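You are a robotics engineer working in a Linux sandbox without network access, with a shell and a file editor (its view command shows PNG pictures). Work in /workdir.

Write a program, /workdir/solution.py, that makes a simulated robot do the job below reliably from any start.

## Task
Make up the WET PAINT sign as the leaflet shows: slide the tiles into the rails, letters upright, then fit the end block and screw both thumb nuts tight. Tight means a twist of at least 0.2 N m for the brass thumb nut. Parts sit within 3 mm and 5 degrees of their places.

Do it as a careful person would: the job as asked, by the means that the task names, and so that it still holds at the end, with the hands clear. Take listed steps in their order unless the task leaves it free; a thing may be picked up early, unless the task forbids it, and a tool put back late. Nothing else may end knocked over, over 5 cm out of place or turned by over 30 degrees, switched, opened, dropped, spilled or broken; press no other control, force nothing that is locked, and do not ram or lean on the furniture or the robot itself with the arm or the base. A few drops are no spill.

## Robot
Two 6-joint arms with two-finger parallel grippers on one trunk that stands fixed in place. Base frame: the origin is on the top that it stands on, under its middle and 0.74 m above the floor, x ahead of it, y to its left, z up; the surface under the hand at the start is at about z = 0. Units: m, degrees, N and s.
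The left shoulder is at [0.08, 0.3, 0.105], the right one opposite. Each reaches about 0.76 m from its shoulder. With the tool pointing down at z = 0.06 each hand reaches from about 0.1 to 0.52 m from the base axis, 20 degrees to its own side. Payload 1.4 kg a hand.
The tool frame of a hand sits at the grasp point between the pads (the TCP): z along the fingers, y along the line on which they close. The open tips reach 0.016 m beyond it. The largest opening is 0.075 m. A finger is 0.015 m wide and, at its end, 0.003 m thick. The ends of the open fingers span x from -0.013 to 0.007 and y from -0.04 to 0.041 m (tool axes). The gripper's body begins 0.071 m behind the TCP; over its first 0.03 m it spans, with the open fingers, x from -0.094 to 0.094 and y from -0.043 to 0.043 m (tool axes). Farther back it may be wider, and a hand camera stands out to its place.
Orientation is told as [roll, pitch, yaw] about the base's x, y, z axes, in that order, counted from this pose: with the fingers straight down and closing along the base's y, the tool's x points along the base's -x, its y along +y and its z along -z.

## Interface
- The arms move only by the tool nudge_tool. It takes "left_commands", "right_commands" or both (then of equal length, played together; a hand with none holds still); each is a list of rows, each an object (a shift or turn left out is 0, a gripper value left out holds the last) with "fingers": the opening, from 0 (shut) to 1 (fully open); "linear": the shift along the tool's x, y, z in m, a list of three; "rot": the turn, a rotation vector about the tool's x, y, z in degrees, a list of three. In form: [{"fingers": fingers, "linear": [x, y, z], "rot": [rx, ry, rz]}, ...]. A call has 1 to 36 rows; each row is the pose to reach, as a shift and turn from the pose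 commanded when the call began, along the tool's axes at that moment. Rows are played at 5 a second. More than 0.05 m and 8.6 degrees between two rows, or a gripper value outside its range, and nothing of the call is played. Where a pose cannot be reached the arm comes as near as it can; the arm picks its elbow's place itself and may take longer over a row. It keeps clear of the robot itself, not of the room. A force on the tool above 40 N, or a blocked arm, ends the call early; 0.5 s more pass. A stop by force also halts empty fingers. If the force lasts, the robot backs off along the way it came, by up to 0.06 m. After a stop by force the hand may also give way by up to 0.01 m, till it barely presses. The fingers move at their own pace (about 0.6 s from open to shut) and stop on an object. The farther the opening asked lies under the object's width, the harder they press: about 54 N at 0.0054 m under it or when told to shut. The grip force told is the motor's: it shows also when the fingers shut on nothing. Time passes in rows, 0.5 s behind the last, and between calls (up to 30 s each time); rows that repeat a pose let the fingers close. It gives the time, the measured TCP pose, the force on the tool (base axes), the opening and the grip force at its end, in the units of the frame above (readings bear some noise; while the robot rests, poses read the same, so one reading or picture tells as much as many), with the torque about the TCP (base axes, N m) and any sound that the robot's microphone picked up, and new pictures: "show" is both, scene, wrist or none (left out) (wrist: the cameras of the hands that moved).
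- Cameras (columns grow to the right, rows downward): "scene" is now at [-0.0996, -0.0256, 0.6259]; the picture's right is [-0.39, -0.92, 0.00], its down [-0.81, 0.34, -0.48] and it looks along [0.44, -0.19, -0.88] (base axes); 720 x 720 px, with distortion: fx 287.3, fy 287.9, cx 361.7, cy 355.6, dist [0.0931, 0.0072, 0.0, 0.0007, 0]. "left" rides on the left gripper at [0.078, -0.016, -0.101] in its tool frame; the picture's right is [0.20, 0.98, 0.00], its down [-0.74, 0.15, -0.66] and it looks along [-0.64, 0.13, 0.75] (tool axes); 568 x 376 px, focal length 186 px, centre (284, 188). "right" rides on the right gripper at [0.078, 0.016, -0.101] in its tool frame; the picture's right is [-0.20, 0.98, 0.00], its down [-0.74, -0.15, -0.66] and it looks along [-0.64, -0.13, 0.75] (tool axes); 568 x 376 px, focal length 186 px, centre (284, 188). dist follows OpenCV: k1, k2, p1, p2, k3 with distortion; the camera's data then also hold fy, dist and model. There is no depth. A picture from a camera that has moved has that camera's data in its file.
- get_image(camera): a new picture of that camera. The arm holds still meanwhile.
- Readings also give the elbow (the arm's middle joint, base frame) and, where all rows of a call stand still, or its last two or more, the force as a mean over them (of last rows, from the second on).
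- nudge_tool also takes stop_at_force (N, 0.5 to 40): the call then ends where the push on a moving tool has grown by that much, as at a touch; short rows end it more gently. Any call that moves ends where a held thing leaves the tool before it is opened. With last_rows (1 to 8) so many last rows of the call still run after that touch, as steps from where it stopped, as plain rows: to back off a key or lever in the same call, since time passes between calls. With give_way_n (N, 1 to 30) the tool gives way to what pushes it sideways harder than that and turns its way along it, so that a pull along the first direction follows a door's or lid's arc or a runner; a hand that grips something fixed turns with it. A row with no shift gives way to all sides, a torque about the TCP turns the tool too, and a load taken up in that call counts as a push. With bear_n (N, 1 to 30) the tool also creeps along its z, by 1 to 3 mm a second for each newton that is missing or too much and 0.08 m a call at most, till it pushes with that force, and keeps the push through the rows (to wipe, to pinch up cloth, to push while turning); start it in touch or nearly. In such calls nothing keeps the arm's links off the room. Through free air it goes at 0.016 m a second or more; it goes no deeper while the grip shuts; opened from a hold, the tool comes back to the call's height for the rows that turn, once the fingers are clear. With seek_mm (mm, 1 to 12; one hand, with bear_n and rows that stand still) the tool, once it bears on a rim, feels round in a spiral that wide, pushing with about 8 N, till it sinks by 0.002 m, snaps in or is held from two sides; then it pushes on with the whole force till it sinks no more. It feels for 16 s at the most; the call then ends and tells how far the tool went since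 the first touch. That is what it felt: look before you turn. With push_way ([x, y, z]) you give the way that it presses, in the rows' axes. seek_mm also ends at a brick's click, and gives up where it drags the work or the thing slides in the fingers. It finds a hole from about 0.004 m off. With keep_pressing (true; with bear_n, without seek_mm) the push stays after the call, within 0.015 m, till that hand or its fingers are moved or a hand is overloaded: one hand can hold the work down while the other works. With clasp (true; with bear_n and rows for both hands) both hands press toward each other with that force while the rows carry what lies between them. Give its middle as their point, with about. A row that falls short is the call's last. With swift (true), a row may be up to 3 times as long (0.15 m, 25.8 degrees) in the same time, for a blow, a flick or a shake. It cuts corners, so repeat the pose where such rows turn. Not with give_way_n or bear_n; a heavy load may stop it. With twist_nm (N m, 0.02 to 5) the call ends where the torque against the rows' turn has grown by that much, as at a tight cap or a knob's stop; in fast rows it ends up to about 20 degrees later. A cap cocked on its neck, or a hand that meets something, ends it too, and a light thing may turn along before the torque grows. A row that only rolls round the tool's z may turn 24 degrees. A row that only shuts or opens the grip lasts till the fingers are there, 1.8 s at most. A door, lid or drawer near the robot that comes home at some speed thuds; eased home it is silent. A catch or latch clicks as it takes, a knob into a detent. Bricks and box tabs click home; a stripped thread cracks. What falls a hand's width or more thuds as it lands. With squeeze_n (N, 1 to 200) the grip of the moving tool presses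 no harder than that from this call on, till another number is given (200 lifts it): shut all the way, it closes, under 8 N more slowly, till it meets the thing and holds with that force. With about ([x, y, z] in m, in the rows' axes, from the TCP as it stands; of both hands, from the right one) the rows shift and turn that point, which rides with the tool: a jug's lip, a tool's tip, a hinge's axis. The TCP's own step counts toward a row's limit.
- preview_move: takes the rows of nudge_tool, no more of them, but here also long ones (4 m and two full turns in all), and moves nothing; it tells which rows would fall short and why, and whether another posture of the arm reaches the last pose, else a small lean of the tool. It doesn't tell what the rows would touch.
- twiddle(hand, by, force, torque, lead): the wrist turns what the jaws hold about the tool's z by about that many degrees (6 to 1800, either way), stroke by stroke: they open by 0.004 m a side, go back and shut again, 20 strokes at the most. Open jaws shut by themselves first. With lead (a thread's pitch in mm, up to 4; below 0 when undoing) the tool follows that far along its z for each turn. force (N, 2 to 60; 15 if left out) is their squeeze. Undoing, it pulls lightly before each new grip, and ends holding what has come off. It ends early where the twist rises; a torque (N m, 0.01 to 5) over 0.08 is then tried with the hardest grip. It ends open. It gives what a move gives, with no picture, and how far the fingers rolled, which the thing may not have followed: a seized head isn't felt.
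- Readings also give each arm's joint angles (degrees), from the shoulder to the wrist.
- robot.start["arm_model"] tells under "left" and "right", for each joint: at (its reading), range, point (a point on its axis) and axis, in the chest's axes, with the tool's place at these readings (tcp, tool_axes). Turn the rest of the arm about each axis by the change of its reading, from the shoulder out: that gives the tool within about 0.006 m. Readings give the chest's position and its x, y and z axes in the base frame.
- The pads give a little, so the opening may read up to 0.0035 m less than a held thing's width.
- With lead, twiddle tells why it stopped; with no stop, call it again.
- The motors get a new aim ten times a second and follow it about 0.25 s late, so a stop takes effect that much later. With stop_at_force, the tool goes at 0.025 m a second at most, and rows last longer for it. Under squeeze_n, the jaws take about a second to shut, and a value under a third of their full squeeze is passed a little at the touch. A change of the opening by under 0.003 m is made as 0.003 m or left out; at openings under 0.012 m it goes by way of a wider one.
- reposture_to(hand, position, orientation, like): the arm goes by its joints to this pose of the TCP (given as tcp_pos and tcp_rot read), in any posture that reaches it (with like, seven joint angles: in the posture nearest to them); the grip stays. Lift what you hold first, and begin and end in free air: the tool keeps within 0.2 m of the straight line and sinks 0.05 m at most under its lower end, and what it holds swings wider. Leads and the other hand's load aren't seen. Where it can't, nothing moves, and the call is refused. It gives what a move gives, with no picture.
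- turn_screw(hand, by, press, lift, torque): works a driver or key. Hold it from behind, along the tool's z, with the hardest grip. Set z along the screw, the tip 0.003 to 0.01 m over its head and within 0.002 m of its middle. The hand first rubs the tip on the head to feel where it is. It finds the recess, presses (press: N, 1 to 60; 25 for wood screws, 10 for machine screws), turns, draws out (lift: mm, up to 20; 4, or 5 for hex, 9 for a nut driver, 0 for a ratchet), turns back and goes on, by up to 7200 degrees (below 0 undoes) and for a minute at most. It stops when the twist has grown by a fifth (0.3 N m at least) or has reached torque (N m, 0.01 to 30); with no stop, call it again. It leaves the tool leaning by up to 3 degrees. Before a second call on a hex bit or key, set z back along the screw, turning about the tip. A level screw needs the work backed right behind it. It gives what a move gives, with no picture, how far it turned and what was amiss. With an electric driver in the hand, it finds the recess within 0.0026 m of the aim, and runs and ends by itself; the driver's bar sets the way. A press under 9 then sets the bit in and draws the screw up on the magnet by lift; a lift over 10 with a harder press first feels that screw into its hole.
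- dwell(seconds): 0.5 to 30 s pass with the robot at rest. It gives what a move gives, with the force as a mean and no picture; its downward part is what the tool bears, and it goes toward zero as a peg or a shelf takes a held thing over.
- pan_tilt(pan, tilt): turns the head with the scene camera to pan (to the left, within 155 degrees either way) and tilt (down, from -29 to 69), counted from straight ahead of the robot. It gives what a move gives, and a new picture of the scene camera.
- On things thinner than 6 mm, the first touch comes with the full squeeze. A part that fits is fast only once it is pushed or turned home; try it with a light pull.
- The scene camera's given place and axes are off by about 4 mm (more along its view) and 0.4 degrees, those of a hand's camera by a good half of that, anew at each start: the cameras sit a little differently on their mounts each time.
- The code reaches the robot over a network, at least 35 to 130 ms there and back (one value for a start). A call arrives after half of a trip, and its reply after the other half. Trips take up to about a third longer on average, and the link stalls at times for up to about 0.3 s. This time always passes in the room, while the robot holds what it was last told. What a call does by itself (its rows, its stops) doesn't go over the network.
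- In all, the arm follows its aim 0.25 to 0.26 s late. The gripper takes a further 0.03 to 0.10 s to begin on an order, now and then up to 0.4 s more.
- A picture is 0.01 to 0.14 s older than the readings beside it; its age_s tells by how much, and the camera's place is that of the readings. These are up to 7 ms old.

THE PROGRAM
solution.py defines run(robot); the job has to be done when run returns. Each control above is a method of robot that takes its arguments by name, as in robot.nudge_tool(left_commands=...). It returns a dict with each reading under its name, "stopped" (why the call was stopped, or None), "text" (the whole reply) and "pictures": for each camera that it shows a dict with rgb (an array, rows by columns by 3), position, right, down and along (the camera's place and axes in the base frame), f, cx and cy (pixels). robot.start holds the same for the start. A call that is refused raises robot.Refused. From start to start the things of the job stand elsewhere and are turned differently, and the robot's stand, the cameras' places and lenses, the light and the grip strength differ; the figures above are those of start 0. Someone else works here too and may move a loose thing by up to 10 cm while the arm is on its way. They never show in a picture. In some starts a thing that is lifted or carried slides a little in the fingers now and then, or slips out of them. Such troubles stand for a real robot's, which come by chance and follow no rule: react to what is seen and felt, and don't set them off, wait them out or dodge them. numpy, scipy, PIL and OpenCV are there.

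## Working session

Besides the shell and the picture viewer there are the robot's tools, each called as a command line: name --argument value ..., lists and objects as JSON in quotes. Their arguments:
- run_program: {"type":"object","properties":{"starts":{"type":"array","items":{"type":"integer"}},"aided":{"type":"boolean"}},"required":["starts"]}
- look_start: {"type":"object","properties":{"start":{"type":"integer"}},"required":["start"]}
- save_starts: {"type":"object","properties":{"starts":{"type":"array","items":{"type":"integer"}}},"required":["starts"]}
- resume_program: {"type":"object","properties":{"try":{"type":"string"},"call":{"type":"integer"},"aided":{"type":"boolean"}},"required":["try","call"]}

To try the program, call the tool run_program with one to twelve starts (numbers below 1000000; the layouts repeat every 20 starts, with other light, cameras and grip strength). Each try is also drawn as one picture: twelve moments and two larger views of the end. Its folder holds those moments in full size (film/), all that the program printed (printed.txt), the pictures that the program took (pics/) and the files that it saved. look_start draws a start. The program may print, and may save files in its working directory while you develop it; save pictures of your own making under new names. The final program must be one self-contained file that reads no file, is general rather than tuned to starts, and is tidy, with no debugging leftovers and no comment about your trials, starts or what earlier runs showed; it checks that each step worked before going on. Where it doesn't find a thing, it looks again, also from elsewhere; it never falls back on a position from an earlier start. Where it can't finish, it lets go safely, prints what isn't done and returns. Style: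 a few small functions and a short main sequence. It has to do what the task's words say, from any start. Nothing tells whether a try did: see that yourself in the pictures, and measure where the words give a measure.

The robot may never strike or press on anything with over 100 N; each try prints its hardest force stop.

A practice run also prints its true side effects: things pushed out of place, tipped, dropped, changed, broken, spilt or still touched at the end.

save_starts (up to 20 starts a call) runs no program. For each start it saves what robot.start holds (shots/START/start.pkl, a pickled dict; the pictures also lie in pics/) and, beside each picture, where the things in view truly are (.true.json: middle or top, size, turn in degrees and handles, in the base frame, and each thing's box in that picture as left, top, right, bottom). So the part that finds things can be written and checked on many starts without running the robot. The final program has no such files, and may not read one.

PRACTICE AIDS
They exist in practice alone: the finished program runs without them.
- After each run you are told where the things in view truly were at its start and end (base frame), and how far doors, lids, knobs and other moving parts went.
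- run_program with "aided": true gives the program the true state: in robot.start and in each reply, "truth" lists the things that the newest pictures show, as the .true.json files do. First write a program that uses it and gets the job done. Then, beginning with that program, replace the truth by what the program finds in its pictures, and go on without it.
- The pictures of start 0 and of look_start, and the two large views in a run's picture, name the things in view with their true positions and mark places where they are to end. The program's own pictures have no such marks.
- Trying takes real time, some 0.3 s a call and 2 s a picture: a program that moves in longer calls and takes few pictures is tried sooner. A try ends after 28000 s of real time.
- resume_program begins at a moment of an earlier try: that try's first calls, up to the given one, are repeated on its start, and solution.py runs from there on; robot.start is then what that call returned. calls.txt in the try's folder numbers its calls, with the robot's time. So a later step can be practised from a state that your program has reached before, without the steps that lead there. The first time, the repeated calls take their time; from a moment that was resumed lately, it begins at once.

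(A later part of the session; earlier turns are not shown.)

```bash
cd /workdir; ls runs | tail -5; wc -l runs/015_start33/out.txt; tail -80 runs/015_start33/out.txt
```

```text
013_start36
013_start37
014_start25
014_start31
015_start33
164 runs/015_start33/out.txt
 L54 c244 l [-4.3 -1.3  4.  -0.3 -0.3 -0. ] >I:0.91
 L55 c246 l [-0.  -0.6 -0.  -0.1 -0.2 -0. ] >I:0.95
 L56 c254 l [ 1.  -2.7 -7.7  0.9 -0.7  0. ]  held [ 0.  -0.5 -0.4 -0.2  0.1 -0.2] 0.76
 plan I [ 140. -161.    0.] right turn 90 lean 0 0 calls 4
 L57 c263 r [-8.9 -1.3  2.3 -0.1 -0.5  0.1] P:0.27 >I:1.00 nut:0.34 block:0.00
 L58 c265 r [ 0.4 -0.2  0.1  0.1  0.1  0.1] >I:1.00
 L59 c271 r [ 1.3 -0.5  0.2  0.1  0.1 -0.1] >board:0.90 held [ 0.4 -0.6  0.2  0.1 -0.2 -0. ] 1.00
 L60 c273 r [-0.3 -1.2  0.  -0.   0.  -0.2] >board:0.95 held [-1.  -0.7  0.1  0.2 -0.1  0.1] 0.96
 L61 c279 r [-0.   0.5 -1.5 -0.1 -0.  -0.1] >I:0.99
  placed I [ 81.9 -36.7  13.7   0.2]
== tile 4 of PAINT t=476 call [279]
 plan N [362. 190.   4.] left turn 90 lean 0 relay [ 140. -160.] -60 calls 3
 L62 c284 l [-3.5 -1.3  3.2 -0.1 -0.4  0.2] >N:0.98
 L63 c286 l [-0.  -0.6 -0.   0.1 -0.  -0.2] >N:0.98
 L64 c294 l [ 2.2 -2.2 -7.2  0.4 -0.4 -0. ]  held [ 0.8 -0.9 -0.7 -0.4 -0.1 -0.2] 0.85
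 plan N [ 141. -160.    0.] right turn 90 lean 0 0 calls 4
 L65 c303 r [-6.   0.7  2.3 -0.1 -0.3  0.1] >N:1.00
 L66 c305 r [-0.4 -0.2 -0.   0.1 -0.   0.3] >N:1.00
 L67 c311 r [ 1.5 -1.3 -0.8  0.1  0.1 -0.2] >board:0.88 held [ 0.4 -0.5 -0.7 -0.2 -0.3 -0.2] 1.00
 L68 c313 r [ 0.  -1.1 -0.1  0.   0.  -0.1] >board:0.93 held [-0.3 -0.1  0.1  0.2 -0.  -0.1] 0.98
 L69 c319 r [-0.3  1.1 -0.9 -0.1 -0.1 -0. ] >N:1.00
  placed N [ 81.1 -36.4  13.6   0.2]
== tile 5 of PAINT t=555 call [319]
 plan T [276. 191.   4.] left turn 90 lean 0 relay [ 140. -160.] -60 calls 3
 L70 c324 l [-4.7 -2.1  1.5 -0.1 -0.5  0.2] >T:0.99
 L71 c326 l [ 0.2 -0.5  0.1  0.1 -0.  -0.2] >T:0.99
 L72 c334 l [ 1.6 -1.6 -6.3  0.4 -0.4 -0.3]  held [ 1.5 -0.6  0.1 -0.3 -0.4 -0.2] 0.79
 plan T [ 140. -161.    0.] right turn 90 lean 0 0 calls 4
 L73 c343 r [-6.   0.9  2.2 -0.1 -0.2  0.2] >T:1.00
 L74 c345 r [-0.3 -0.1 -0.2  0.1 -0.1  0.2] >T:1.00
 L75 c351 r [ 1.9 -1.6 -0.9  0.   0.1 -0.2] >board:0.88 held [ 0.3 -0.5 -0.1 -0.1 -0.3 -0.1] 1.00
 L76 c353 r [-0.  -1.3 -0.4  0.   0.  -0.2] >board:0.89 held [-0.2  0.  -0.3 -0.  -0.1 -0.1] 0.99
 L77 c358 r [ 0.2  1.1 -0.7 -0.  -0.1  0. ] >T:0.97
  placed T [ 98.8 -36.   13.6   0.3]
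== pushing PAINT home t=634 call [358]
 L78 c361 r [-0.3  0.5  0.9  0.   0.1  0.2] >board:0.94
 L79 c366 r [ 0.1  0.7 -0.4  0.  -0.1  0.1] >T:1.00
 L80 c369 r [-0.4 -0.9  0.5 -0.   0.2 -0.1] >board:0.98
 L81 c374 r [ 0.4  1.  -0.7  0.  -0.2  0.1] >T:1.00
  placed T [ 87.8 -36.2  13.6  -0.4]
== the end block t=657 call [374]
 plan block [ 373. -505.    4.] right turn 90 lean 0 0 calls 2
 L82 c378 r [-0.3 -6.4 -3.6  1.  -0.8  0.1] >block:0.81
 L83 c380 r [-0.7 -1.5 -0.2  0.2 -0.1 -0.1] >block:0.84
 L84 c387 r [-1.8  1.   0.2 -0.5  0.  -0.1] >board:0.99 held [-0.2 -0.9 -0.1 -0.1  0.2 -0.2] 0.83
 L85 c389 r [-0.5  0.5 -0.  -0.1  0.1  0.1] >board:1.00 held [-0.   0.1 -0.6  0.   0.3  0.1] 0.93
 L86 c394 r [-0.1  0.5  0.2  0.  -0.1  0.1] >board:0.98 held [ 0.  -0.4  0.5 -0.  -0.3 -0.1] 0.81
   settle left [-0.1 -0.2  1.2  0.  -0.2  0.1] 5
 L87 c403 r [ 1.1 -0.5 -0.3  0.1 -0.1 -0.1] >block:0.41
  placed block [137.3   0.   13.6   0. ]
== setting a nut on t=691 call [403]
 plan nut [ 189. -240.    0.] right turn -60 lean 0 4 calls 2
 L88 c407 r [-7.4  1.9  5.3 -0.   0.2  0.1] block:0.37 >nut:0.86
 L89 c409 r [-0.3  0.9 -0.4 -0.1 -0.1  0.1] block:0.49 >nut:0.85
 L90 c416 r [ 1.  -1.3 -4.3 -0.  -0.   0.1] >board:0.76 held [-1.9 -0.8 -1.5 -0.   0.2  0. ] 0.61
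 L91 c418 r [-0.2 -2.   0.1  0.   0.2 -0.3] >board:0.93 held [ 0.1 -0.   0.3  0.1  0.  -0. ] 0.90
 L92 c423 r [ 0.4  0.5 -0.  -0.  -0.1  0. ] >board:0.90 held [ 0.1 -0.3  0.1  0.1 -0.1 -0. ] 0.67
 L93 c431 r FAIL[0. 0. 0. 0. 0. 0.] >board:0.41 held [-0.5  1.5 -0.2  0.3 -0.  -0. ] 0.17
setting a nut on: the board is not where it was
 L94 c435 r [ -8.8 -20.4  -8.1  -7.   -5.    3.3] board:0.05 *:0.00 W:0.00 E:0.00 T:0.36 P:0.00 A:0.00 I:0.18 N:0.05 T:0.45 block:0.10 held [ 2.4  0.3  2.4  0.  -0.6 -0. ] 0.77
 S95 board[311, -65, 0]:0.80 *:1.00 W:0.91 E:1.00 T:0.98 *:1.00 P:1.00 A:1.00 I:1.00 N:1.00 T:1.00 block[291, -200, 14]:1.00 tray:0.62 tray:0.75 nut[182, -217, 0]:0.74 nut[264, -413, 4]:0.76
 plan nut [ 182. -217.    0.] right turn -120 lean 0 7 calls 2
setting a nut on: the right hand cannot reach [ 0.3 -0.3  0.2]
 S96 board[315, -66, 0]:0.73 *:1.00 W:0.95 E:1.00 T:1.00 *:1.00 P:1.00 A:1.00 I:1.00 N:1.00 T:1.00 block[295, -201, 14]:1.00 tray:0.88 nut[186, -219, 0]:0.77 nut[270, -418, 0]:0.76
 plan nut [ 186. -219.   -0.] right turn -150 lean 0 8 calls 3
setting a nut on: the right hand cannot reach [ 0.3 -0.3  0.2]
 S97 board[313, -66, 0]:0.80 *:1.00 W:0.90 E:0.97 T:0.97 *:1.00 P:1.00 A:0.98 I:1.00 N:1.00 T:1.00 block[292, -201, 14]:1.00 tray:0.72 tray:0.81 nut[184, -218, 0]:0.77 nut[266, -415, 4]:0.76
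 plan nut [ 184. -218.   -0.] right turn 180 lean 8 0 calls 2
setting a nut on: the right hand cannot reach [ 0.3 -0.3  0.2]
 S98 board[311, -65, 0]:0.81 *:1.00 W:0.91 E:0.99 T:0.98 *:1.00 P:1.00 A:1.00 I:1.00 N:1.00 T:1.00 block[291, -200, 14]:1.00 tray:0.70 tray:0.65 nut[182, -217, 0]:0.74 nut[264, -413, 4]:0.76
 plan nut [ 182. -217.   -0.] right turn 150 lean 8 0 calls 2
setting a nut on: the right hand cannot reach [ 0.3 -0.3  0.2]
 S99 board[315, -66, 0]:0.73 *:1.00 W:0.94 E:1.00 T:1.00 *:1.00 P:1.00 A:1.00 I:1.00 N:1.00 T:1.00 block[295, -201, 14]:1.00 tray:0.91 nut[186, -219, 0]:0.77 nut[270, -418, 0]:0.76
 plan nut [ 186. -219.   -0.] right turn -150 lean 0 8 calls 3
setting a nut on: the right hand cannot reach [ 0.3 -0.3  0.2]
 S100 board[313, -66, 0]:0.79 *:1.00 W:0.88 E:0.97 T:0.98 *:1.00 P:1.00 A:1.00 I:1.00 N:1.00 T:1.00 block[293, -201, 14]:1.00 tray:0.67 tray:0.78 nut[184, -218, 0]:0.77 nut[265, -415, 4]:0.76
 plan nut [ 184. -218.   -0.] right turn -150 lean 8 8 calls 4
setting a nut on: the right hand cannot reach [ 0.3 -0.3  0.2]
Not done: setting a nut on and what follows it.
END t=838 calls 482 real 592
```

```bash
cd /workdir; cat src/a_geometry.py src/b_parts.py src/c_vision.py
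```

```text
"""Makes up the WET PAINT sign: tiles into the rails, the end block onto its studs, the thumb nuts tight.

All poses are 4 x 4 matrices in the base frame. The parts are found with the scene camera and then
measured with the hand cameras, by laying their outlines on the edges of the picture. The same
measurements tell how far each hand truly is from where its motors say.
"""
import contextlib
import itertools
import re

import cv2
import numpy as np
from scipy.optimize import linear_sum_assignment
from scipy.spatial import ConvexHull
from scipy.spatial.transform import Rotation

MM = 0.001
inv = np.linalg.inv
norm = np.linalg.norm


class Trouble(Exception):
    """A step that did not work."""


# ---------------------------------------------------------------- poses

def frame(pos=(0, 0, 0), yaw=0.0, pitch=0.0, roll=0.0):
    T = np.eye(4)
    T[:3, :3] = Rotation.from_euler("xyz", [roll, pitch, yaw], degrees=True).as_matrix()
    T[:3, 3] = pos
    return T


def apply(T, points):
    return np.asarray(points) @ np.swapaxes(T[..., :3, :3], -1, -2) + (T[:3, 3] if T.ndim == 2 else T[..., None, :3, 3])


def yaw_of(T):
    return np.degrees(np.arctan2(T[1, 0], T[0, 0]))


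def tilt_of(T):
    return np.degrees(np.arccos(min(1.0, T[2, 2])))


def wrap(degrees, period=360):
    return (degrees + period / 2) % period - period / 2


def nudged(T, twist):
    """T shifted by twist[:3] and turned about its own origin by twist[3:], along the base axes."""
    out = T.copy()
    out[:3, :3] = Rotation.from_rotvec(twist[3:]).as_matrix() @ T[:3, :3]
    out[:3, 3] += twist[:3]
    return out


def twist_between(A, B):
    return np.r_[B[:3, 3] - A[:3, 3], Rotation.from_matrix(B[:3, :3] @ A[:3, :3].T).as_rotvec()]


def raised(T, height):
    return frame((0, 0, height)) @ T


def spread(shift, height, tilt, yaw):
    """Standard deviations of a twist, from millimetres and degrees."""
    return np.r_[np.array([shift, shift, height]) * MM, np.radians([tilt, tilt, yaw])]


def level(shift, yaw):
    """The same for a thing that is known to lie flat."""
    return spread(shift, 0.1, 0.05, yaw)
# ---------------------------------------------------------------- the parts (outlines in mm)

TABLE, WOOD, RAIL, BROWN, FACE, FLANK, RED, TRAY, BRASS, STEEL, HOLE, HAND = range(12)
COLOURS = np.array([(165, 165, 160), (195, 145, 85), (50, 52, 56), (80, 50, 35), (235, 235, 232), (165, 165, 160),
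                    (185, 35, 40), (220, 190, 125), (200, 150, 40), (170, 170, 175), (30, 22, 16), (45, 45, 45)], float)
DECK, RAIL_TOP, STUD_TOP, BLOCK_HEIGHT = 13.6, 20.8, 38.0, 12.0
STOP_X, RAIL_END, STUD_X, STUD_Y, ROW_Y, TILE_WIDTH = -111.6, 111.5, 137.3, 74.25, 36.1, 44.1
ROWS = (("*WET*", ROW_Y), ("PAINT", -ROW_Y))
SYMMETRY = {"*": 180, "I": 180, "N": 180, "block": 180, "nut": 1}


def box(x0, x1, y0, y1):
    return [(x0, y0), (x1, y0), (x1, y1), (x0, y1)]


def disc(x, y, radius, corners=12):
    angles = np.arange(corners) * 2 * np.pi / corners
    return np.c_[x + radius * np.cos(angles), y + radius * np.sin(angles)]


def stroke(bottom_left, bottom_right, top_left, top_right):
    return [(bottom_left, -18.3), (bottom_right, -18.3), (top_right, 18.3), (top_left, 18.3)]


def stem(left, right):
    return stroke(left, right, left, right)


def with_mirror(*outlines):
    return list(outlines) + [[(-x, y) for x, y in outline] for outline in outlines]


GLYPHS = {
    "*": [[(0, 13.5), (-10.6, 0), (0, -13.5), (10.6, 0)]],
    "W": with_mirror(stroke(7.2, 11.5, 13.4, 18.7), stroke(5.2, 10, -1.2, 2.8)),
    "E": [stem(-15, -7.5), box(-15, 13.8, 12.8, 18.3), box(-15, 12.2, -2.8, 2.8), box(-15, 14.9, -18.3, -12.8)],
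    "T": [stem(-3.6, 3.6), box(-15.3, 15.3, 12.8, 18.3)],
    "P": [stem(-15.1, -7.8), [(-8, 18.3), (5, 18.3), (10.5, 16.2), (14, 12.5), (4, 12.8), (-8, 12.8)],
          [(4, 12.8), (14, 12.5), (15.2, 6.5), (7.9, 8.5)], [(7.9, 4.5), (7.9, 8.5), (15.2, 6.5), (13.6, 0), (4, 0.5)],
          [(-8, -5.3), (4, -5.3), (10, -3.5), (13.6, 0), (4, 0.5), (-8, 0.5)]],
    "A": with_mirror(stroke(9.2, 15.2, -1.2, 3.6)) + [box(-8, 8, -8.5, -3.4)],
    "I": [stem(-3.6, 3.6)],
    "N": with_mirror(stem(8.9, 15.4)) + [stroke(7.5, 15.4, -15.4, -7.5)],
}


def hull_planes(points):
    planes = ConvexHull(points).equations
    return planes[np.unique(planes.round(5), axis=0, return_index=True)[1]]


class Shape:
    """Convex prisms (outline, bottom, top, material of the top, of the sides) and points along their edges."""

    def __init__(self, prisms, step=3.0):
        self.prisms, self.solids, points, tangents = prisms, [], [], []
        for outline, z0, z1, top, side in prisms:
            low, high = (np.c_[outline, np.full(len(outline), z)] * MM for z in (z0, z1))
            self.solids.append((hull_planes(np.vstack([low, high])), top, side))
            edges = list(zip(high, np.roll(high, 1, 0)))
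            edges += list(zip(low, np.roll(low, 1, 0))) if z1 - z0 > 0.5 else []
            edges += list(zip(low, high)) if z1 - z0 > 3 else []
            for a, b in edges:
                count = max(1, int(norm(b - a) / MM / step))
                points += [a + (b - a) * (k + 0.5) / count for k in range(count)]
                tangents += [(b - a) / norm(b - a)] * count
        self.points, self.tangents = np.array(points), np.array(tangents)
        self.size = np.r_[2 * abs(self.points[:, :2]).max(0), self.points[:, 2].max()]


def board_shape():
    prisms = [(box(-161, 161, -88.2, 88.2), 0, DECK, WOOD, WOOD), (box(-161, STOP_X, -88.2, 88.2), DECK, 24.8, BROWN, BROWN)]
    x0, x1, x2, lead = STOP_X, RAIL_END - 9.2, RAIL_END, 3.2
    for mid, out, z0, z1 in ((6.4, 65.5, DECK, 18.1), (10.5, 61.8, 18.1, RAIL_TOP)):
        rails = [[(x0, -mid), (x1, -mid), (x2, lead - mid), (x2, mid - lead), (x1, mid), (x0, mid)]]
        rails += [[(x0, s * out), (x1, s * out), (x2, s * (out + lead)), (x2, s * 88.3), (x0, s * 88.3)] for s in (-1, 1)]
        prisms += [(rail, z0, z1, RAIL, RAIL) for rail in rails]
    return Shape(prisms + [(disc(STUD_X, s * STUD_Y, 2.8), DECK, STUD_TOP, STEEL, STEEL) for s in (-1, 1)], 4)


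def tile_shape(glyph):
    return Shape([(box(-22.1, 22.1, -29.1, 29.1), 0, 3.4, FLANK, FLANK), (box(-22.1, 22.1, -24.1, 24.1), 3.4, 10.6, FACE, FLANK)]
                 + [(outline, 10.6, 12.9, RED, RED) for outline in glyph], 2.5)


SHAPES = {letter: tile_shape(glyph) for letter, glyph in GLYPHS.items()}
SHAPES["board"] = board_shape()
SHAPES["block"] = Shape([(box(-24.2, 24.2, -88, 88), 0, BLOCK_HEIGHT, BROWN, BROWN)]
                        + [(disc(0, s * STUD_Y, 3.5), BLOCK_HEIGHT, BLOCK_HEIGHT + 0.05, HOLE, HOLE) for s in (-1, 1)])
SHAPES["nut"] = Shape([(disc(0, 0, 6.5), 0, 3.8, BRASS, BRASS), (disc(0, 0, 13.15, 32), 3.8, 13.8, BRASS, BRASS),
                       (disc(0, 0, 2.9), 13.8, 13.85, HOLE, HOLE)])
SHAPES["tray"] = Shape([(box(-115, 115, -140, 140), 0, 4, TRAY, TRAY)]
                       + [(box(s * 111, s * 115, -140, 140), 4, 13, TRAY, TRAY) for s in (-1, 1)]
                       + [(box(-115, 115, s * 136, s * 140), 4, 13, TRAY, TRAY) for s in (-1, 1)], 12)


class Thing:
    """A part, where it is believed to be, and by how much that may be off."""

    def __init__(self, kind, pose=np.eye(4)):
        self.kind, self.shape, self.pose = kind, SHAPES[kind], pose
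        self.doubt = level(5, 3)

    def foot(self, share=1.0):
        """Nine points spread over its underside, in its own frame."""
        return np.array(list(itertools.product((-0.5, 0, 0.5), (-0.5, 0, 0.5), [0]))) * self.shape.size * share


def cast(origin, targets, bodies):
    """Material met by the ray to each target, and at which share of the way; bodies are (pose, solids)."""
    depth, stuff = np.full(len(targets), np.inf), np.full(len(targets), TABLE)
    for T, solids in bodies:
        start, rays = apply(inv(T), origin), (targets - origin) @ T[:3, :3]
        for planes, top, side in solids:
            slope = rays @ planes[:, :3].T
            t = -(planes[:, :3] @ start + planes[:, 3]) / np.where(slope == 0, 1e-12, slope)
            enter = np.where(slope < 0, t, -np.inf)
            near = enter.max(1)
            hit = (near < np.where(slope >= 0, t, np.inf).min(1)) & (near > 0) & (near < depth)
            depth[hit] = near[hit]
            stuff[hit] = np.where(planes[enter[hit].argmax(1), 2] > 0.9, top, side)
    return stuff, depth


def clearance(points, things):
    """How far each point is at least from the things; below zero inside one."""
    gap = np.full(points.shape[:-1], np.inf)
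    for thing in things:
        own = apply(inv(thing.pose), points)
        for planes, _, _ in thing.shape.solids:
            gap = np.minimum(gap, (own @ planes[:, :3].T + planes[:, 3]).max(-1))
    return gap
# ---------------------------------------------------------------- measuring in a picture

def features(rgb):
    """Brightness and two colour ratios, so that steps between materials hardly depend on the light."""
    g = np.log(np.asarray(rgb, np.float32) + 25)
    return np.stack([0.5 * g.mean(-1), g[..., 0] - g[..., 1], g[..., 1] - g[..., 2]], -1)


def sample(image, px):
    px = px.astype(np.float32)
    return cv2.remap(image, px[..., 0], px[..., 1], cv2.INTER_LINEAR, borderMode=cv2.BORDER_REPLICATE)


class View:
    """One picture with its camera; solids are the parts of the hand in front of it, in the camera's frame."""

    def __init__(self, picture):
        self.rgb = picture["rgb"].astype(np.float32)
        self.feat = features(cv2.GaussianBlur(self.rgb, (0, 0), 0.6))
        self.pose = frame(picture["position"])
        self.pose[:3, :3] = Rotation.from_matrix(np.array([picture[k] for k in ("right", "down", "along")]).T).as_matrix()
        self.focal = np.array([picture["f"], picture.get("fy", picture["f"])])
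        self.centre = np.array([picture["cx"], picture["cy"]]) - 0.5
        self.dist = picture.get("dist", np.zeros(5))
        self.solids = []

    def project(self, points):
        q = apply(inv(self.pose), points)
        xy = q[..., :2] / np.maximum(q[..., 2:], 1e-3)
        x, y, r2 = xy[..., 0], xy[..., 1], np.minimum((xy ** 2).sum(-1), 9)
        k1, k2, p1, p2, k3 = self.dist
        skew = np.stack([2 * p1 * x * y + p2 * (r2 + 2 * x * x), p1 * (r2 + 2 * y * y) + 2 * p2 * x * y], -1)
        return (xy * (1 + r2 * (k1 + r2 * (k2 + r2 * k3)))[..., None] + skew) * self.focal + self.centre

    def inside(self, px, margin=3):
        return ((px > margin) & (px < np.array(self.rgb.shape[1::-1]) - 1 - margin)).all(-1)

    def contour(self, thing, scenery):
        """The thing's edge points that show here: their indices, normals and the colour step across them."""
        points = apply(thing.pose, thing.shape.points)
        index = np.flatnonzero(self.inside(self.project(points)))
        points, tangents = points[index], thing.shape.tangents[index] @ thing.pose[:3, :3].T
        rays = points - self.pose[:3, 3]
        across = np.cross(rays, tangents)
        sine = norm(across, axis=1) / norm(rays, axis=1)
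        across /= np.maximum(sine, 1e-6)[:, None] * self.focal[0]
        targets = np.vstack([points + k * across for k in (-1.2, -0.05, 0.05, 1.2)])
        bodies = [(t.pose, t.shape.solids) for t in scenery] + [(self.pose, self.solids)]
        stuff, depth = (a.reshape(4, -1) for a in cast(self.pose[:3, 3], targets, bodies))
        step = features(COLOURS[stuff[3]]) - features(COLOURS[stuff[0]])
        good = (stuff[0] == stuff[1]) & (stuff[2] == stuff[3]) & (stuff != HAND).all(0) & (sine > 0.25)
        good &= (abs(depth[1:3].min(0) - 1) * norm(rays, axis=1) < 2 * MM) & (norm(step, axis=1) > 0.1)
        along = self.project(points[good] + 1e-5 * tangents[good]) - self.project(points[good])
        return index[good], np.c_[-along[:, 1], along[:, 0]] / norm(along, axis=1, keepdims=True), step[good]

    def edges(self, thing, scenery, reach):
        """For each contour point the best matching edge within reach pixels: index, pixel, normal, strength."""
        index, normals, step = self.contour(thing, scenery)
        if len(index) == 0:
            return index, normals, normals, np.zeros(0)
        px, rows = self.project(apply(thing.pose, thing.shape.points[index])), np.arange(len(index))
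        s = np.arange(-reach - 2, reach + 2.01, 0.5)
        grid, aside = px[:, None] + s[None, :, None] * normals[:, None], 0.8 * normals[:, None, ::-1] * [1, -1]
        feat, rgb = (sum(sample(image, grid + k * aside) for k in (-1, 0, 1)) / 3 for image in (self.feat, self.rgb))
        s, change, size = s[2:-2], feat[:, 4:] - feat[:, :-4], norm(step, axis=1, keepdims=True)
        match = np.einsum("nsc,nc->ns", change, step / size)
        score = match * np.maximum(match, 0) / (norm(change, axis=2) + 1e-6) / size
        best = (np.minimum(score, 0.6 + 0.3 * score) * np.exp(-0.4 * (s / reach) ** 2))[:, 2:-2].argmax(1) + 2
        change = rgb[:, 3:-1] - rgb[:, 1:-3]
        slope = np.einsum("nsc,nc->ns", change, change[rows, best])
        peak = np.clip(best + slope[rows[:, None], best[:, None] + np.arange(-2, 3)].argmax(1) - 2, 1, len(s) - 2)
        a, b, c = (slope[rows, peak + k] for k in (-1, 0, 1))
        offset = s[peak] + 0.5 * np.clip(0.5 * (a - c) / np.minimum(a - 2 * b + c, -1e-6), -1, 1)
        return index, px + offset[:, None] * normals, normals, score[rows, best]

    def support(self, thing, scenery):
        """The share of the thing's outline that lies on edges, along its worse direction; None if little shows."""
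        index, target, normals, strength = self.edges(thing, scenery, 2)
        if len(index) < 15:
            return None
        miss = ((target - self.project(apply(thing.pose, thing.shape.points[index]))) * normals).sum(1)
        met, across = (abs(miss) < 1.2) & (strength > 0.15), abs(thing.shape.tangents[index, 0]) < 0.7
        return min([met.mean()] + [part.mean() for part in (met[across], met[~across]) if len(part) >= 25])


def fit(view, view_doubt, things, scenery, reaches=(8, 5, 3, 2, 2)):
    """Moves the camera and the things, each within its doubt, till the outlines lie on the edges.

    Returns the covariance of all their twists, the camera's first.
    """
    movers = [view] + things
    before = [m.pose for m in movers]
    prior = np.concatenate([view_doubt] + [t.doubt for t in things]) ** -2.0
    for reach in reaches:
        found = [view.edges(thing, scenery, reach) for thing in things]
        for scale in (reach / 2, reach / 4, max(reach / 6, 0.4)):
            H, g = np.diag(prior), prior * np.concatenate([twist_between(m.pose, T) for m, T in zip(movers, before)])
            for k, (thing, (index, target, normals, strength)) in enumerate(zip(things, found), 1):
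                points = apply(thing.pose, thing.shape.points[index])
                px = view.project(points)
                miss = ((target - px) * normals).sum(1)
                slope = np.stack([((view.project(points + 1e-6 * e) - px) * normals).sum(1) for e in np.eye(3)], 1) / 1e-6
                J = np.zeros((len(miss), len(prior)))
                J[:, :6] = -np.c_[slope, np.cross(points - view.pose[:3, 3], slope)]
                J[:, 6 * k:6 * k + 6] = np.c_[slope, np.cross(points - thing.pose[:3, 3], slope)]
                weight = (np.clip(strength / 0.3, 0, 1) / (1 + (miss / scale) ** 2) / max(scale, 0.7)) ** 2
                H, g = H + J.T @ (J * weight[:, None]), g + J.T @ (weight * miss)
            for mover, twist in zip(movers, np.linalg.solve(H, g).reshape(-1, 6)):
                mover.pose = nudged(mover.pose, twist)
    return inv(H)


def line_up(view, things, scenery, span):
    """Turns the camera by up to span degrees, so that the outlines fall near their edges."""
    soft = cv2.GaussianBlur(view.feat, (0, 0), 2.0)
    slopes = np.dstack([cv2.Sobel(soft, -1, 1, 0, scale=0.7), cv2.Sobel(soft, -1, 0, 1, scale=0.7)])
    marks = [np.zeros((0, 9))]
    for thing in things:
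        index, normals, step = view.contour(thing, scenery)
        wanted = normals[:, :, None] * (step / (step ** 2).sum(1, keepdims=True))[:, None]
        marks.append(np.c_[apply(thing.pose, thing.shape.points[index]), wanted.reshape(-1, 6)])
    marks = np.vstack(marks)
    marks = marks[::len(marks) // 200 + 1]
    pans, rolls = np.arange(-span, span + 0.1, 0.8), np.arange(-(span // 4), span // 4 + 1) * 2.5
    turns = view.pose[:3, :3] @ Rotation.from_rotvec(list(itertools.product(pans, pans, rolls)), degrees=True).as_matrix()
    q = (marks[:, :3] - view.pose[:3, 3]) @ turns
    px = q[..., :2] / q[..., 2:] * view.focal + view.centre
    at = np.clip(px.round().astype(int), 0, np.array(view.rgb.shape[1::-1]) - 1)
    match = np.clip(np.einsum("rnc,nc->rn", slopes[at[..., 1], at[..., 0]], marks[:, 3:]), -0.2, 0.6)
    if len(marks):
        view.pose = view.pose.copy()
        view.pose[:3, :3] = turns[(match * view.inside(px)).sum(1).argmax()]
```

```bash
cd /workdir; cat src/d_find.py src/e_arm.py
```

```text
# ---------------------------------------------------------------- finding things

def plan_of(things, cell, margin):
    """How the things look from above, in the frame of the first, as features."""
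    half = np.round((things[0].shape.size[:2] / 2 + margin) / cell).astype(int)
    fine = np.zeros((*(4 * (2 * half[::-1] + 1)), 3), np.float32)
    fine[:] = (COLOURS[TABLE] + COLOURS[TRAY]) / 2
    for thing in things:
        for outline, _, _, top, _ in thing.shape.prisms:
            corners = apply(inv(things[0].pose) @ thing.pose, np.c_[outline, np.zeros(len(outline))] * MM)[:, :2]
            cv2.fillPoly(fine, [np.round((corners / cell + half) * 4 + 1.5).astype(np.int32)], COLOURS[top].tolist())
    return features(cv2.GaussianBlur(cv2.resize(fine, None, fx=0.25, fy=0.25, interpolation=cv2.INTER_AREA), (0, 0), 0.6))


def best_match(view, things, centre, radius):
    """Score and pose where the first of the things, with the others riding on it, fits best about a centre."""
    size, kind = things[0].shape.size, things[0].kind
    cell, height = max(2 * MM, size.max() / 70), {"block": 6, "nut": 9, "board": 17}.get(kind, 12) * MM
    plan = plan_of(things, cell, 0 if kind in GLYPHS else 7 * MM)
    steps, half = int(radius / cell), np.array(plan.shape[1::-1]) // 2
    grid = np.dstack(np.meshgrid(*[np.arange(-steps - h, steps + h + 1) * cell for h in half], [height]))
    grain = np.random.default_rng(0).normal(0, 0.02, grid.shape).astype(np.float32)
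    found = []
    for yaw in np.arange(0, SYMMETRY.get(kind, 360), 5) - 180:
        chart = sample(view.feat, view.project(apply(frame(centre, yaw), grid))) + grain
        _, score, _, at = cv2.minMaxLoc(cv2.matchTemplate(chart, plan, cv2.TM_CCOEFF_NORMED))
        found.append((score, frame(centre, yaw) @ frame((*(np.array(at) - steps) * cell, 0))))
    return max(found, key=lambda match: match[0])


def like(old, pose, kind):
    """The pose, or its look-alike for a symmetric part that is turned most like the old one."""
    turn = yaw_of(old) - yaw_of(pose)
    return pose @ frame(yaw=turn - wrap(turn, SYMMETRY.get(kind, 360)))


def patches(view, material, smallest, longest, hidden=()):
    """Patches of a material's colour within the arms' range, off the hidden things: middle, size (mm), turn."""
    grid = np.dstack(np.meshgrid(np.arange(-50, 600, 2), np.arange(-800, 750, 2), [13])) * MM
    px = view.project(grid)
    chart, shown = sample(view.feat, px), view.inside(px)
    grey = shown & (norm(chart[..., 1:], axis=-1) < 0.2)
    light, redder, yellower = np.moveaxis(chart - (np.median(chart[grey], axis=0) if grey.any() else 0), -1, 0)
    mask = shown & {RED: redder - yellower > 0.3,
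                    BRASS: (yellower > 0.45) & (redder < 0.3),
                    BROWN: (redder > 0.13) & (abs(yellower - 0.2) < 0.22) & (light < -0.08),
                    TRAY: (yellower > 0.14) & (redder < 0.28) & (light > -0.15)}[material]
    for thing in hidden:
        mask &= (abs(apply(inv(thing.pose), grid)) > thing.shape.size / 2 + 10 * MM)[..., :2].any(-1)
    count, labels, stats, _ = cv2.connectedComponentsWithStats(mask.astype(np.uint8))
    boxes = [cv2.minAreaRect((grid[labels == k][:, :2] / MM).astype(np.float32))
             for k in range(1, count) if stats[k, cv2.CC_STAT_AREA] * 4 > smallest]
    return [(np.r_[middle, 0] * MM, size, turn) for middle, size, turn in boxes if max(size) < longest]


def trays_in(view, board):
    found = patches(view, TRAY, 15000, 320, [board])
    return [Thing("tray", frame(middle, turn + 90 * (size[0] > size[1]))) for middle, size, turn in found if min(size) > 190]


def tiles_in(view):
    """The tiles that show, each red patch given the letter that suits it best among those of the sign."""
    letters = ROWS[0][0] + ROWS[1][0]
    tried = [{letter: best_match(view, [Thing(letter)], middle, 8 * MM) for letter in GLYPHS}
             for middle, _, _ in patches(view, RED, 140, 64)]
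    scores = np.array([[spot[letter][0] for letter in letters] for spot in tried]).reshape(-1, len(letters))
    return [Thing(letters[k], tried[i][letters[k]][1]) for i, k in zip(*linear_sum_assignment(scores, maximize=True))
            if scores[i, k] > max(0.6, scores[i].max() - 0.06)]


def parts_in(view, board):
    """The tiles, block and nuts that show, as if they lay on the table."""
    parts = tiles_in(view)
    for kind, count, least, found in (("nut", 2, 0.7, patches(view, BRASS, 120, 70)),
                                      ("block", 1, 0.55, patches(view, BROWN, 4000, 230, [board]))):
        tried = sorted((best_match(view, [Thing(kind)], middle, 22 * MM) for middle, _, _ in found), key=lambda m: -m[0])
        parts += [Thing(kind, pose) for score, pose in tried[:count] if score > least]
    return parts


class Bench:
    """What is known to be on the table: the board with the parts fitted to it, the trays and the loose parts."""

    def __init__(self):
        self.board, self.fitted, self.trays, self.loose = Thing("board"), [], [], []

    @property
    def things(self):
        return [self.board] + self.fitted + self.trays + self.loose

    def seat(self, x, y, z):
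        """The pose of a part at this place on the board (mm)."""
        return self.board.pose @ frame(np.array([x, y, z]) * MM)

    def place_of(self, thing):
        """Where on the board a thing is (mm), and how it is turned against it."""
        T = inv(self.board.pose) @ thing.pose
        return *(T[:3, 3] / MM), yaw_of(T)

    def survey(self, view):
        """Finds everything anew in a picture of the whole table."""
        score, pose = best_match(view, [self.board] + self.fitted, (0.3, 0, 0), 0.4)
        if score < 0.5:
            raise Trouble("the board is not to be seen")
        shift = pose @ inv(self.board.pose)
        for thing in [self.board] + self.fitted:
            thing.pose, thing.doubt = shift @ thing.pose, level(5, 3)
        self.trays, self.loose = trays_in(view, self.board), []
        self.add_parts(view)
        flat = [thing for thing in self.things if thing.doubt[2] < MM]
        fit(view, np.full(6, 1e-6), flat, self.things, (3, 2, 2))

    def add_parts(self, view):
        """Adds the parts that a picture shows and that are not known yet."""
        known = self.fitted + self.loose
        for part in parts_in(view, self.board):
            self.lay(part, view.pose[:3, 3])
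            same = [thing for thing in known if thing.kind == part.kind
                    and norm(thing.pose[:2, 3] - part.pose[:2, 3]) < 1.3 * part.shape.size[0]]
            if same:
                known.remove(min(same, key=lambda thing: norm(thing.pose[:2, 3] - part.pose[:2, 3])))
            else:
                self.loose.append(part)

    def lay(self, part, eye):
        """Moves a part along the line of sight, from the table onto what lies under it."""
        sky = part.pose[:3, 3] + (0, 0, 1)
        bodies = [(thing.pose, thing.shape.solids) for thing in [self.board] + self.trays]
        heights = 1 - np.minimum(cast(sky, apply(part.pose, part.foot(0.5)), bodies)[1], 1)
        part.pose = frame((eye - part.pose[:3, 3]) * np.median(heights) / eye[2]) @ part.pose
        if np.median(heights) > 6 * MM:
            part.doubt = spread(6, 5, 6, 4)


# ---------------------------------------------------------------- the arms

DOWN = np.diag([-1.0, 1, -1, 1])
JOINTS = [0, 1, 3, 4, 5, 6]
FULL_OPENING, FINGER_TIP, CARRY_HEIGHT = 75 * MM, 16 * MM, 70 * MM
SHOULDER_OUT, UPPER_ARM, FOREARM, WRIST_LINK, FOREARM_SET = 0.02, 0.264, 0.2523, 0.0741, np.radians(13.74)
WRIST_IN_TOOL = np.array([-0.044, 0, -0.1663, 1])


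def hand_solids(tool_in_camera, opening):
    parts = [[(x, y, z) for x in (-40, 22) for y in (-48, 48) for z in (-69, -170)]]
    for side in (-1, 1):
        rings = (((-8, 8), (-1.5, 4), 18), ((-24, 20), (-1.5, 24), -70))
        parts.append([(x, side * (opening / 2 / MM + y), z) for xs, ys, z in rings for x in xs for y in ys])
    return [(hull_planes(apply(tool_in_camera, np.array(part) * MM)), HAND, HAND) for part in parts]


class Linkage:
    """The geometry of one arm, and what its camera has taught about the errors of its readings."""

    def __init__(self, start, hand):
        model, chest = start["arm_model"][hand], np.array(start["chest position"])
        self.hand, self.inward = hand, 1 if hand == "right" else -1
        self.zero, self.limits = np.radians(model["at"])[JOINTS], np.radians(model["range"])[JOINTS]
        self.limits[2, 0] = np.radians(20)
        self.points, self.axes = np.array(model["point"])[JOINTS] + chest, np.array(model["axis"])[JOINTS]
        self.axes /= norm(self.axes, axis=1, keepdims=True)
        self.tool = frame(np.array(model["tcp"]) + chest)
        self.tool[:3, :3] = Rotation.from_matrix(np.array(model["tool_axes"]).T).as_matrix()
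        self.base = self.points[0, :2]
        self.offsets, self.offset_cov = np.zeros(6), np.diag(np.radians([1.2, 2, 2, 2.5, 2, 2.5]) ** 2)
        self.rest, self.rest_at = np.zeros(6), np.zeros(3)

    def forward(self, joints):
        """Tool pose and Jacobian at these joint angles."""
        T, points, axes = np.eye(4), np.zeros((6, 3)), np.zeros((6, 3))
        for k, R in enumerate(Rotation.from_rotvec(self.axes * (joints - self.zero)[:, None]).as_matrix()):
            points[k], axes[k] = apply(T, self.points[k]), T[:3, :3] @ self.axes[k]
            T[:3, 3], T[:3, :3] = points[k] - T[:3, :3] @ R @ self.points[k], T[:3, :3] @ R
        T = T @ self.tool
        return T, np.vstack([np.cross(axes, T[:3, 3] - points).T, axes.T])

    def posture(self, T):
        """Rough joint angles for any array of tool poses; the elbow stays straight where they are too far."""
        x, y, z = np.moveaxis(T[..., :3, :] @ WRIST_IN_TOOL - (*self.base, self.points[1, 2]), -1, 0)
        swing = np.arctan2(y, x)
        cos, sin = np.cos(swing)[..., None], np.sin(swing)[..., None]
        ahead, aside = cos * T[..., 0, :3] + sin * T[..., 1, :3], cos * T[..., 1, :3] - sin * T[..., 0, :3]
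        dip = np.arctan2(-T[..., 2, 2], ahead[..., 2])
        out, up = np.hypot(x, y) - SHOULDER_OUT - WRIST_LINK * np.cos(dip), z + WRIST_LINK * np.sin(dip)
        bend = np.arccos(np.clip((out ** 2 + up ** 2 - UPPER_ARM ** 2 - FOREARM ** 2) / (2 * UPPER_ARM * FOREARM), -1, 1))
        upper = np.arctan2(up, out) + np.arctan2(FOREARM * np.sin(bend), UPPER_ARM + FOREARM * np.cos(bend))
        tip, roll = np.arcsin(aside[..., 2]), np.arctan2(aside[..., 0], aside[..., 1])
        return np.stack([self.inward * swing, np.pi / 2 - upper, bend + FOREARM_SET, dip + upper - bend - FOREARM_SET,
                         np.pi / 2 - self.inward * tip, self.inward * roll], -1)

    def inverse(self, T):
        """Exact joint angles for one tool pose."""
        joints = self.posture(T)
        for _ in range(3 if joints[2] > self.limits[2, 0] else 0):
            there, J = self.forward(joints)
            joints = joints + np.linalg.solve(J, twist_between(there, T))
        return joints

    def room(self, joints):
        """Degrees left to the nearest end of a joint."""
        return np.degrees(np.minimum(joints - self.limits[:, 0], self.limits[:, 1] - joints).min(-1))

    def strain(self, T):
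        """How hard true tool poses are for the arm: 0 in easy reach, infinite out of it."""
        room = self.room(self.posture(T) - self.offsets)
        return np.where(room > 2.5, (np.maximum(14 - room, 0) / 4) ** 2, np.inf)

    def rest_near(self, T):
        """The part of the last measured error that the joint offsets leave, fading with distance."""
        return self.rest * np.exp(-(norm(T[:3, 3] - self.rest_at) / 0.25) ** 2)

    def truly(self, joints):
        """The true pose of the tool where the motors read these angles."""
        T = self.forward(joints + self.offsets)[0]
        return nudged(T, self.rest_near(T))

    def solve(self, T):
        """The angles that the motors read where the tool truly is at T."""
        return self.inverse(nudged(T, -self.rest_near(T))) - self.offsets

    def learn(self, joints, pose, cov):
        """Takes a measured true pose of the tool, with the covariance of its twist."""
        T, J = self.forward(joints + self.offsets)
        gain = self.offset_cov @ J.T @ inv(J @ self.offset_cov @ J.T + cov + np.diag(spread(4, 2, 0.4, 0.8) ** 2))
        self.offsets = self.offsets + gain @ twist_between(T, pose)
        self.offset_cov = (np.eye(6) - gain @ J) @ self.offset_cov + np.eye(6) * np.radians(0.05) ** 2
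        T = self.forward(joints + self.offsets)[0]
        self.rest, self.rest_at = twist_between(T, pose), T[:3, 3]

    def doubt(self, joints):
        J = self.forward(joints)[1]
        return np.sqrt(np.diag(J @ self.offset_cov @ J.T) + spread(4, 3, 0.5, 1) ** 2)

    def leaned(self, T):
        """T, or T leaned about the finger tips as far as the arm's reach asks."""
        swing = self.inward * self.posture(T)[0]
        for lean in np.radians(np.arange(0, 50, 2)):
            turned = nudged(T, lean * np.array([0, 0, 0, np.sin(swing), -np.cos(swing), 0]))
            turned[:3, 3] += FINGER_TIP * (T[:3, 2] - turned[:3, 2])
            if self.room(self.posture(turned) - self.offsets) > 2:
                return turned
        raise Trouble(f"the {self.hand} hand cannot reach {T[:3, 3].round(2)}")

    def around(self, swing, radius, height, roll=0):
        """An upright tool pose, with the wrist at this radius from the arm's base, swung toward the mast."""
        wrist = frame((*self.base, height), self.inward * swing) @ frame((radius, 0, 0), roll) @ DOWN
        return self.leaned(wrist @ frame((-WRIST_IN_TOOL[0], 0, 0)))

    def gate(self, T):
        """A pose near T from which the hand can swing and roll clear of the mast and of its own shoulder."""
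        swing, radius = np.degrees(self.posture(T)[0]), norm((T @ WRIST_IN_TOOL)[:2] - self.base)
        now, clear = (frame((*self.base, 0), self.inward * angle) for angle in (swing, min(swing, 55)))
        return self.leaned(clear @ frame((max(0.25 - radius, 0), 0, 0)) @ inv(now) @ T)


class Arm(Linkage):
    """One arm, moved in true poses. held is the part in its hand, grip the tool's pose in that part's frame."""

    def __init__(self, robot, hand):
        super().__init__(robot.start, hand)
        self.robot, self.parked = robot, False
        self.held = self.grip = self.came_from = None
        self.take(robot.start)
        self.aim = self.read

    def take(self, reply):
        """Notes a reply's readings."""
        roll, pitch, yaw = reply[self.hand + "_tcp_rot"]
        self.read = frame(reply[self.hand + "_tcp_pos"], yaw, pitch, roll) @ DOWN
        self.opening, self.twist = reply[self.hand + "_grip_width"], reply[self.hand + "_wrist_torque"][2]
        self.joints = self.inverse(self.read)
        self.carry()

    def carry(self):
        self.pose = self.truly(self.joints)
        if self.held:
            self.held.pose = self.pose @ inv(self.grip)

    def rows(self, aims):
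        steps = [twist_between(np.eye(4), inv(self.aim) @ aim) for aim in aims]
        return [{"linear": step[:3].tolist(), "rot": np.degrees(step[3:]).tolist()} for step in steps]

    def play(self, aims, opening=None, **options):
        """Commands a list of poses, as read. Tells whether a twist stopped them; any other stop is Trouble."""
        for first in range(0, len(aims), 36):
            part = aims[first:first + 36]
            fingers = {} if opening is None else {"fingers": float(np.clip(opening / FULL_OPENING, 0, 1))}
            reply = self.robot.nudge_tool(**{self.hand + "_commands": [dict(row, **fingers) for row in self.rows(part)]}, **options)
            self.take(reply)
            self.aim = self.read if reply["stopped"] or "out of reach" in reply["text"] else part[-1]
            if self.held and self.opening < self.held.shape.size[0] - 6 * MM:
                self.held = None
                raise Trouble(f"a part slipped out of the {self.hand} hand")
            if reply["stopped"] and "twist_nm" in options and "torque grew" in reply["stopped"]:
                return True
            if reply["stopped"]:
                raise Trouble(reply["stopped"])
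        return False

    def follow(self, goals, step=30 * MM, turn=5.5, **options):
        """Goes through true poses, the joints turning evenly between them and the height changing evenly too."""
        aims, last = [], self.joints
        for goal in goals:
            joints = self.solve(goal)
            if self.room(joints) < -1:
                raise Trouble(f"the {self.hand} hand cannot reach {goal[:3, 3].round(2)}")
            way = np.array([self.forward(q)[0] for q in np.linspace(last, joints, 7)])
            steps = np.array([twist_between(a, b) for a, b in zip(way, way[1:])])
            count = int(6 * max(norm(steps[:, :3], axis=1).max() / step, np.degrees(norm(steps[:, 3:], axis=1).max()) / turn)) + 1
            for share in np.arange(1, count + 1) / count:
                aims.append(self.forward(last + (joints - last) * share)[0])
                aims[-1][2, 3] = way[0, 2, 3] + (way[-1, 2, 3] - way[0, 2, 3]) * share
            last = joints
        return self.play(aims, **options)

    def line(self, goal, step=10 * MM, **options):
        """Moves the tool straight to a true pose."""
        twist = twist_between(self.pose, goal)
        count = int(norm(twist[:3]) / step) + 1
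        return self.follow([nudged(self.pose, twist * k / count) for k in range(1, count + 1)], **options)

    def rise(self, height):
        self.line(self.leaned(raised(self.pose, height)))

    def settle(self, goal, within, tries=8):
        """Creeps to a true pose against the joints' friction; returns the twist that is left."""
        most = spread(6, 6, 2, 2)
        for _ in range(tries):
            if (abs(twist_between(self.pose, goal)) <= within).all():
                break
            lead = twist_between(self.read, self.aim) + 0.9 * twist_between(self.read, self.forward(self.solve(goal))[0])
            self.play([nudged(self.read, np.clip(lead, -most, most))])
        return twist_between(self.pose, goal)

    def fingers(self, opening):
        self.play([self.aim], opening)

    def travel(self, goal, **options):
        """Goes over everything on the table to a true pose."""
        start = self.around(0, 0.25, 0.16) if self.parked else self.pose
        start, end = (self.leaned(raised(T, max(CARRY_HEIGHT - T[2, 3], 0))) for T in (start, goal))
        way = [self.around(-100, 0.25, 0.16)] if self.parked else []
        near = abs(self.posture(start) - self.posture(end)).max() < np.radians(20)
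        way += [start] + ([] if near else [self.gate(T) for T in (start, end)]) + [end, goal]
        self.parked = False
        self.follow(way, **options)

    def park(self):
        """Swings out to the side, clear of the other arm and of the scene camera's view."""
        if not self.parked:
            start = self.leaned(raised(self.pose, max(CARRY_HEIGHT - self.pose[2, 3], 0)))
            swing = min(np.degrees(self.joints[0]), 55)
            self.follow([start, self.gate(start), self.around(swing, 0.25, 0.16),
                         self.around(-100, 0.25, 0.16), self.around(-100, 0.31, 0.16)])
            self.parked = True

    def can(self, poses):
        """Whether the robot itself is out of the way at these true poses, and some millimetres round them."""
        swings = np.linspace(min(np.degrees(self.joints[0]), 55), min(np.degrees(self.posture(poses[0])[0]), 55), 4)
        way = [self.around(swing, 0.3, 0.1) for swing in swings] + [self.gate(poses[0])]
        shifts = itertools.cycle(frame((x * 6 * MM, y * 6 * MM, 0)) for x, y in ((1, 0), (0, 1), (-1, 0), (0, -1)))
        tested = [next(shifts) @ T for T in np.repeat(poses, 4 if len(poses) < 5 else 3, 0)]
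        rows = self.rows([self.forward(self.solve(T))[0] for T in way + tested])
        text = self.robot.preview_move(**{self.hand + "_commands": rows})["text"]
        return all(int(row) <= len(way) for row in re.findall(r"\d+", text.split("(")[0]))

    def view(self):
        """A new picture from the hand's camera, placed where the camera is believed to be."""
        view = View(self.robot.get_image(camera=self.hand)["pictures"][self.hand])
        view.mount = inv(self.read) @ view.pose
        view.pose = self.pose @ view.mount
        view.solids = hand_solids(inv(view.mount), self.opening)
        return view
```

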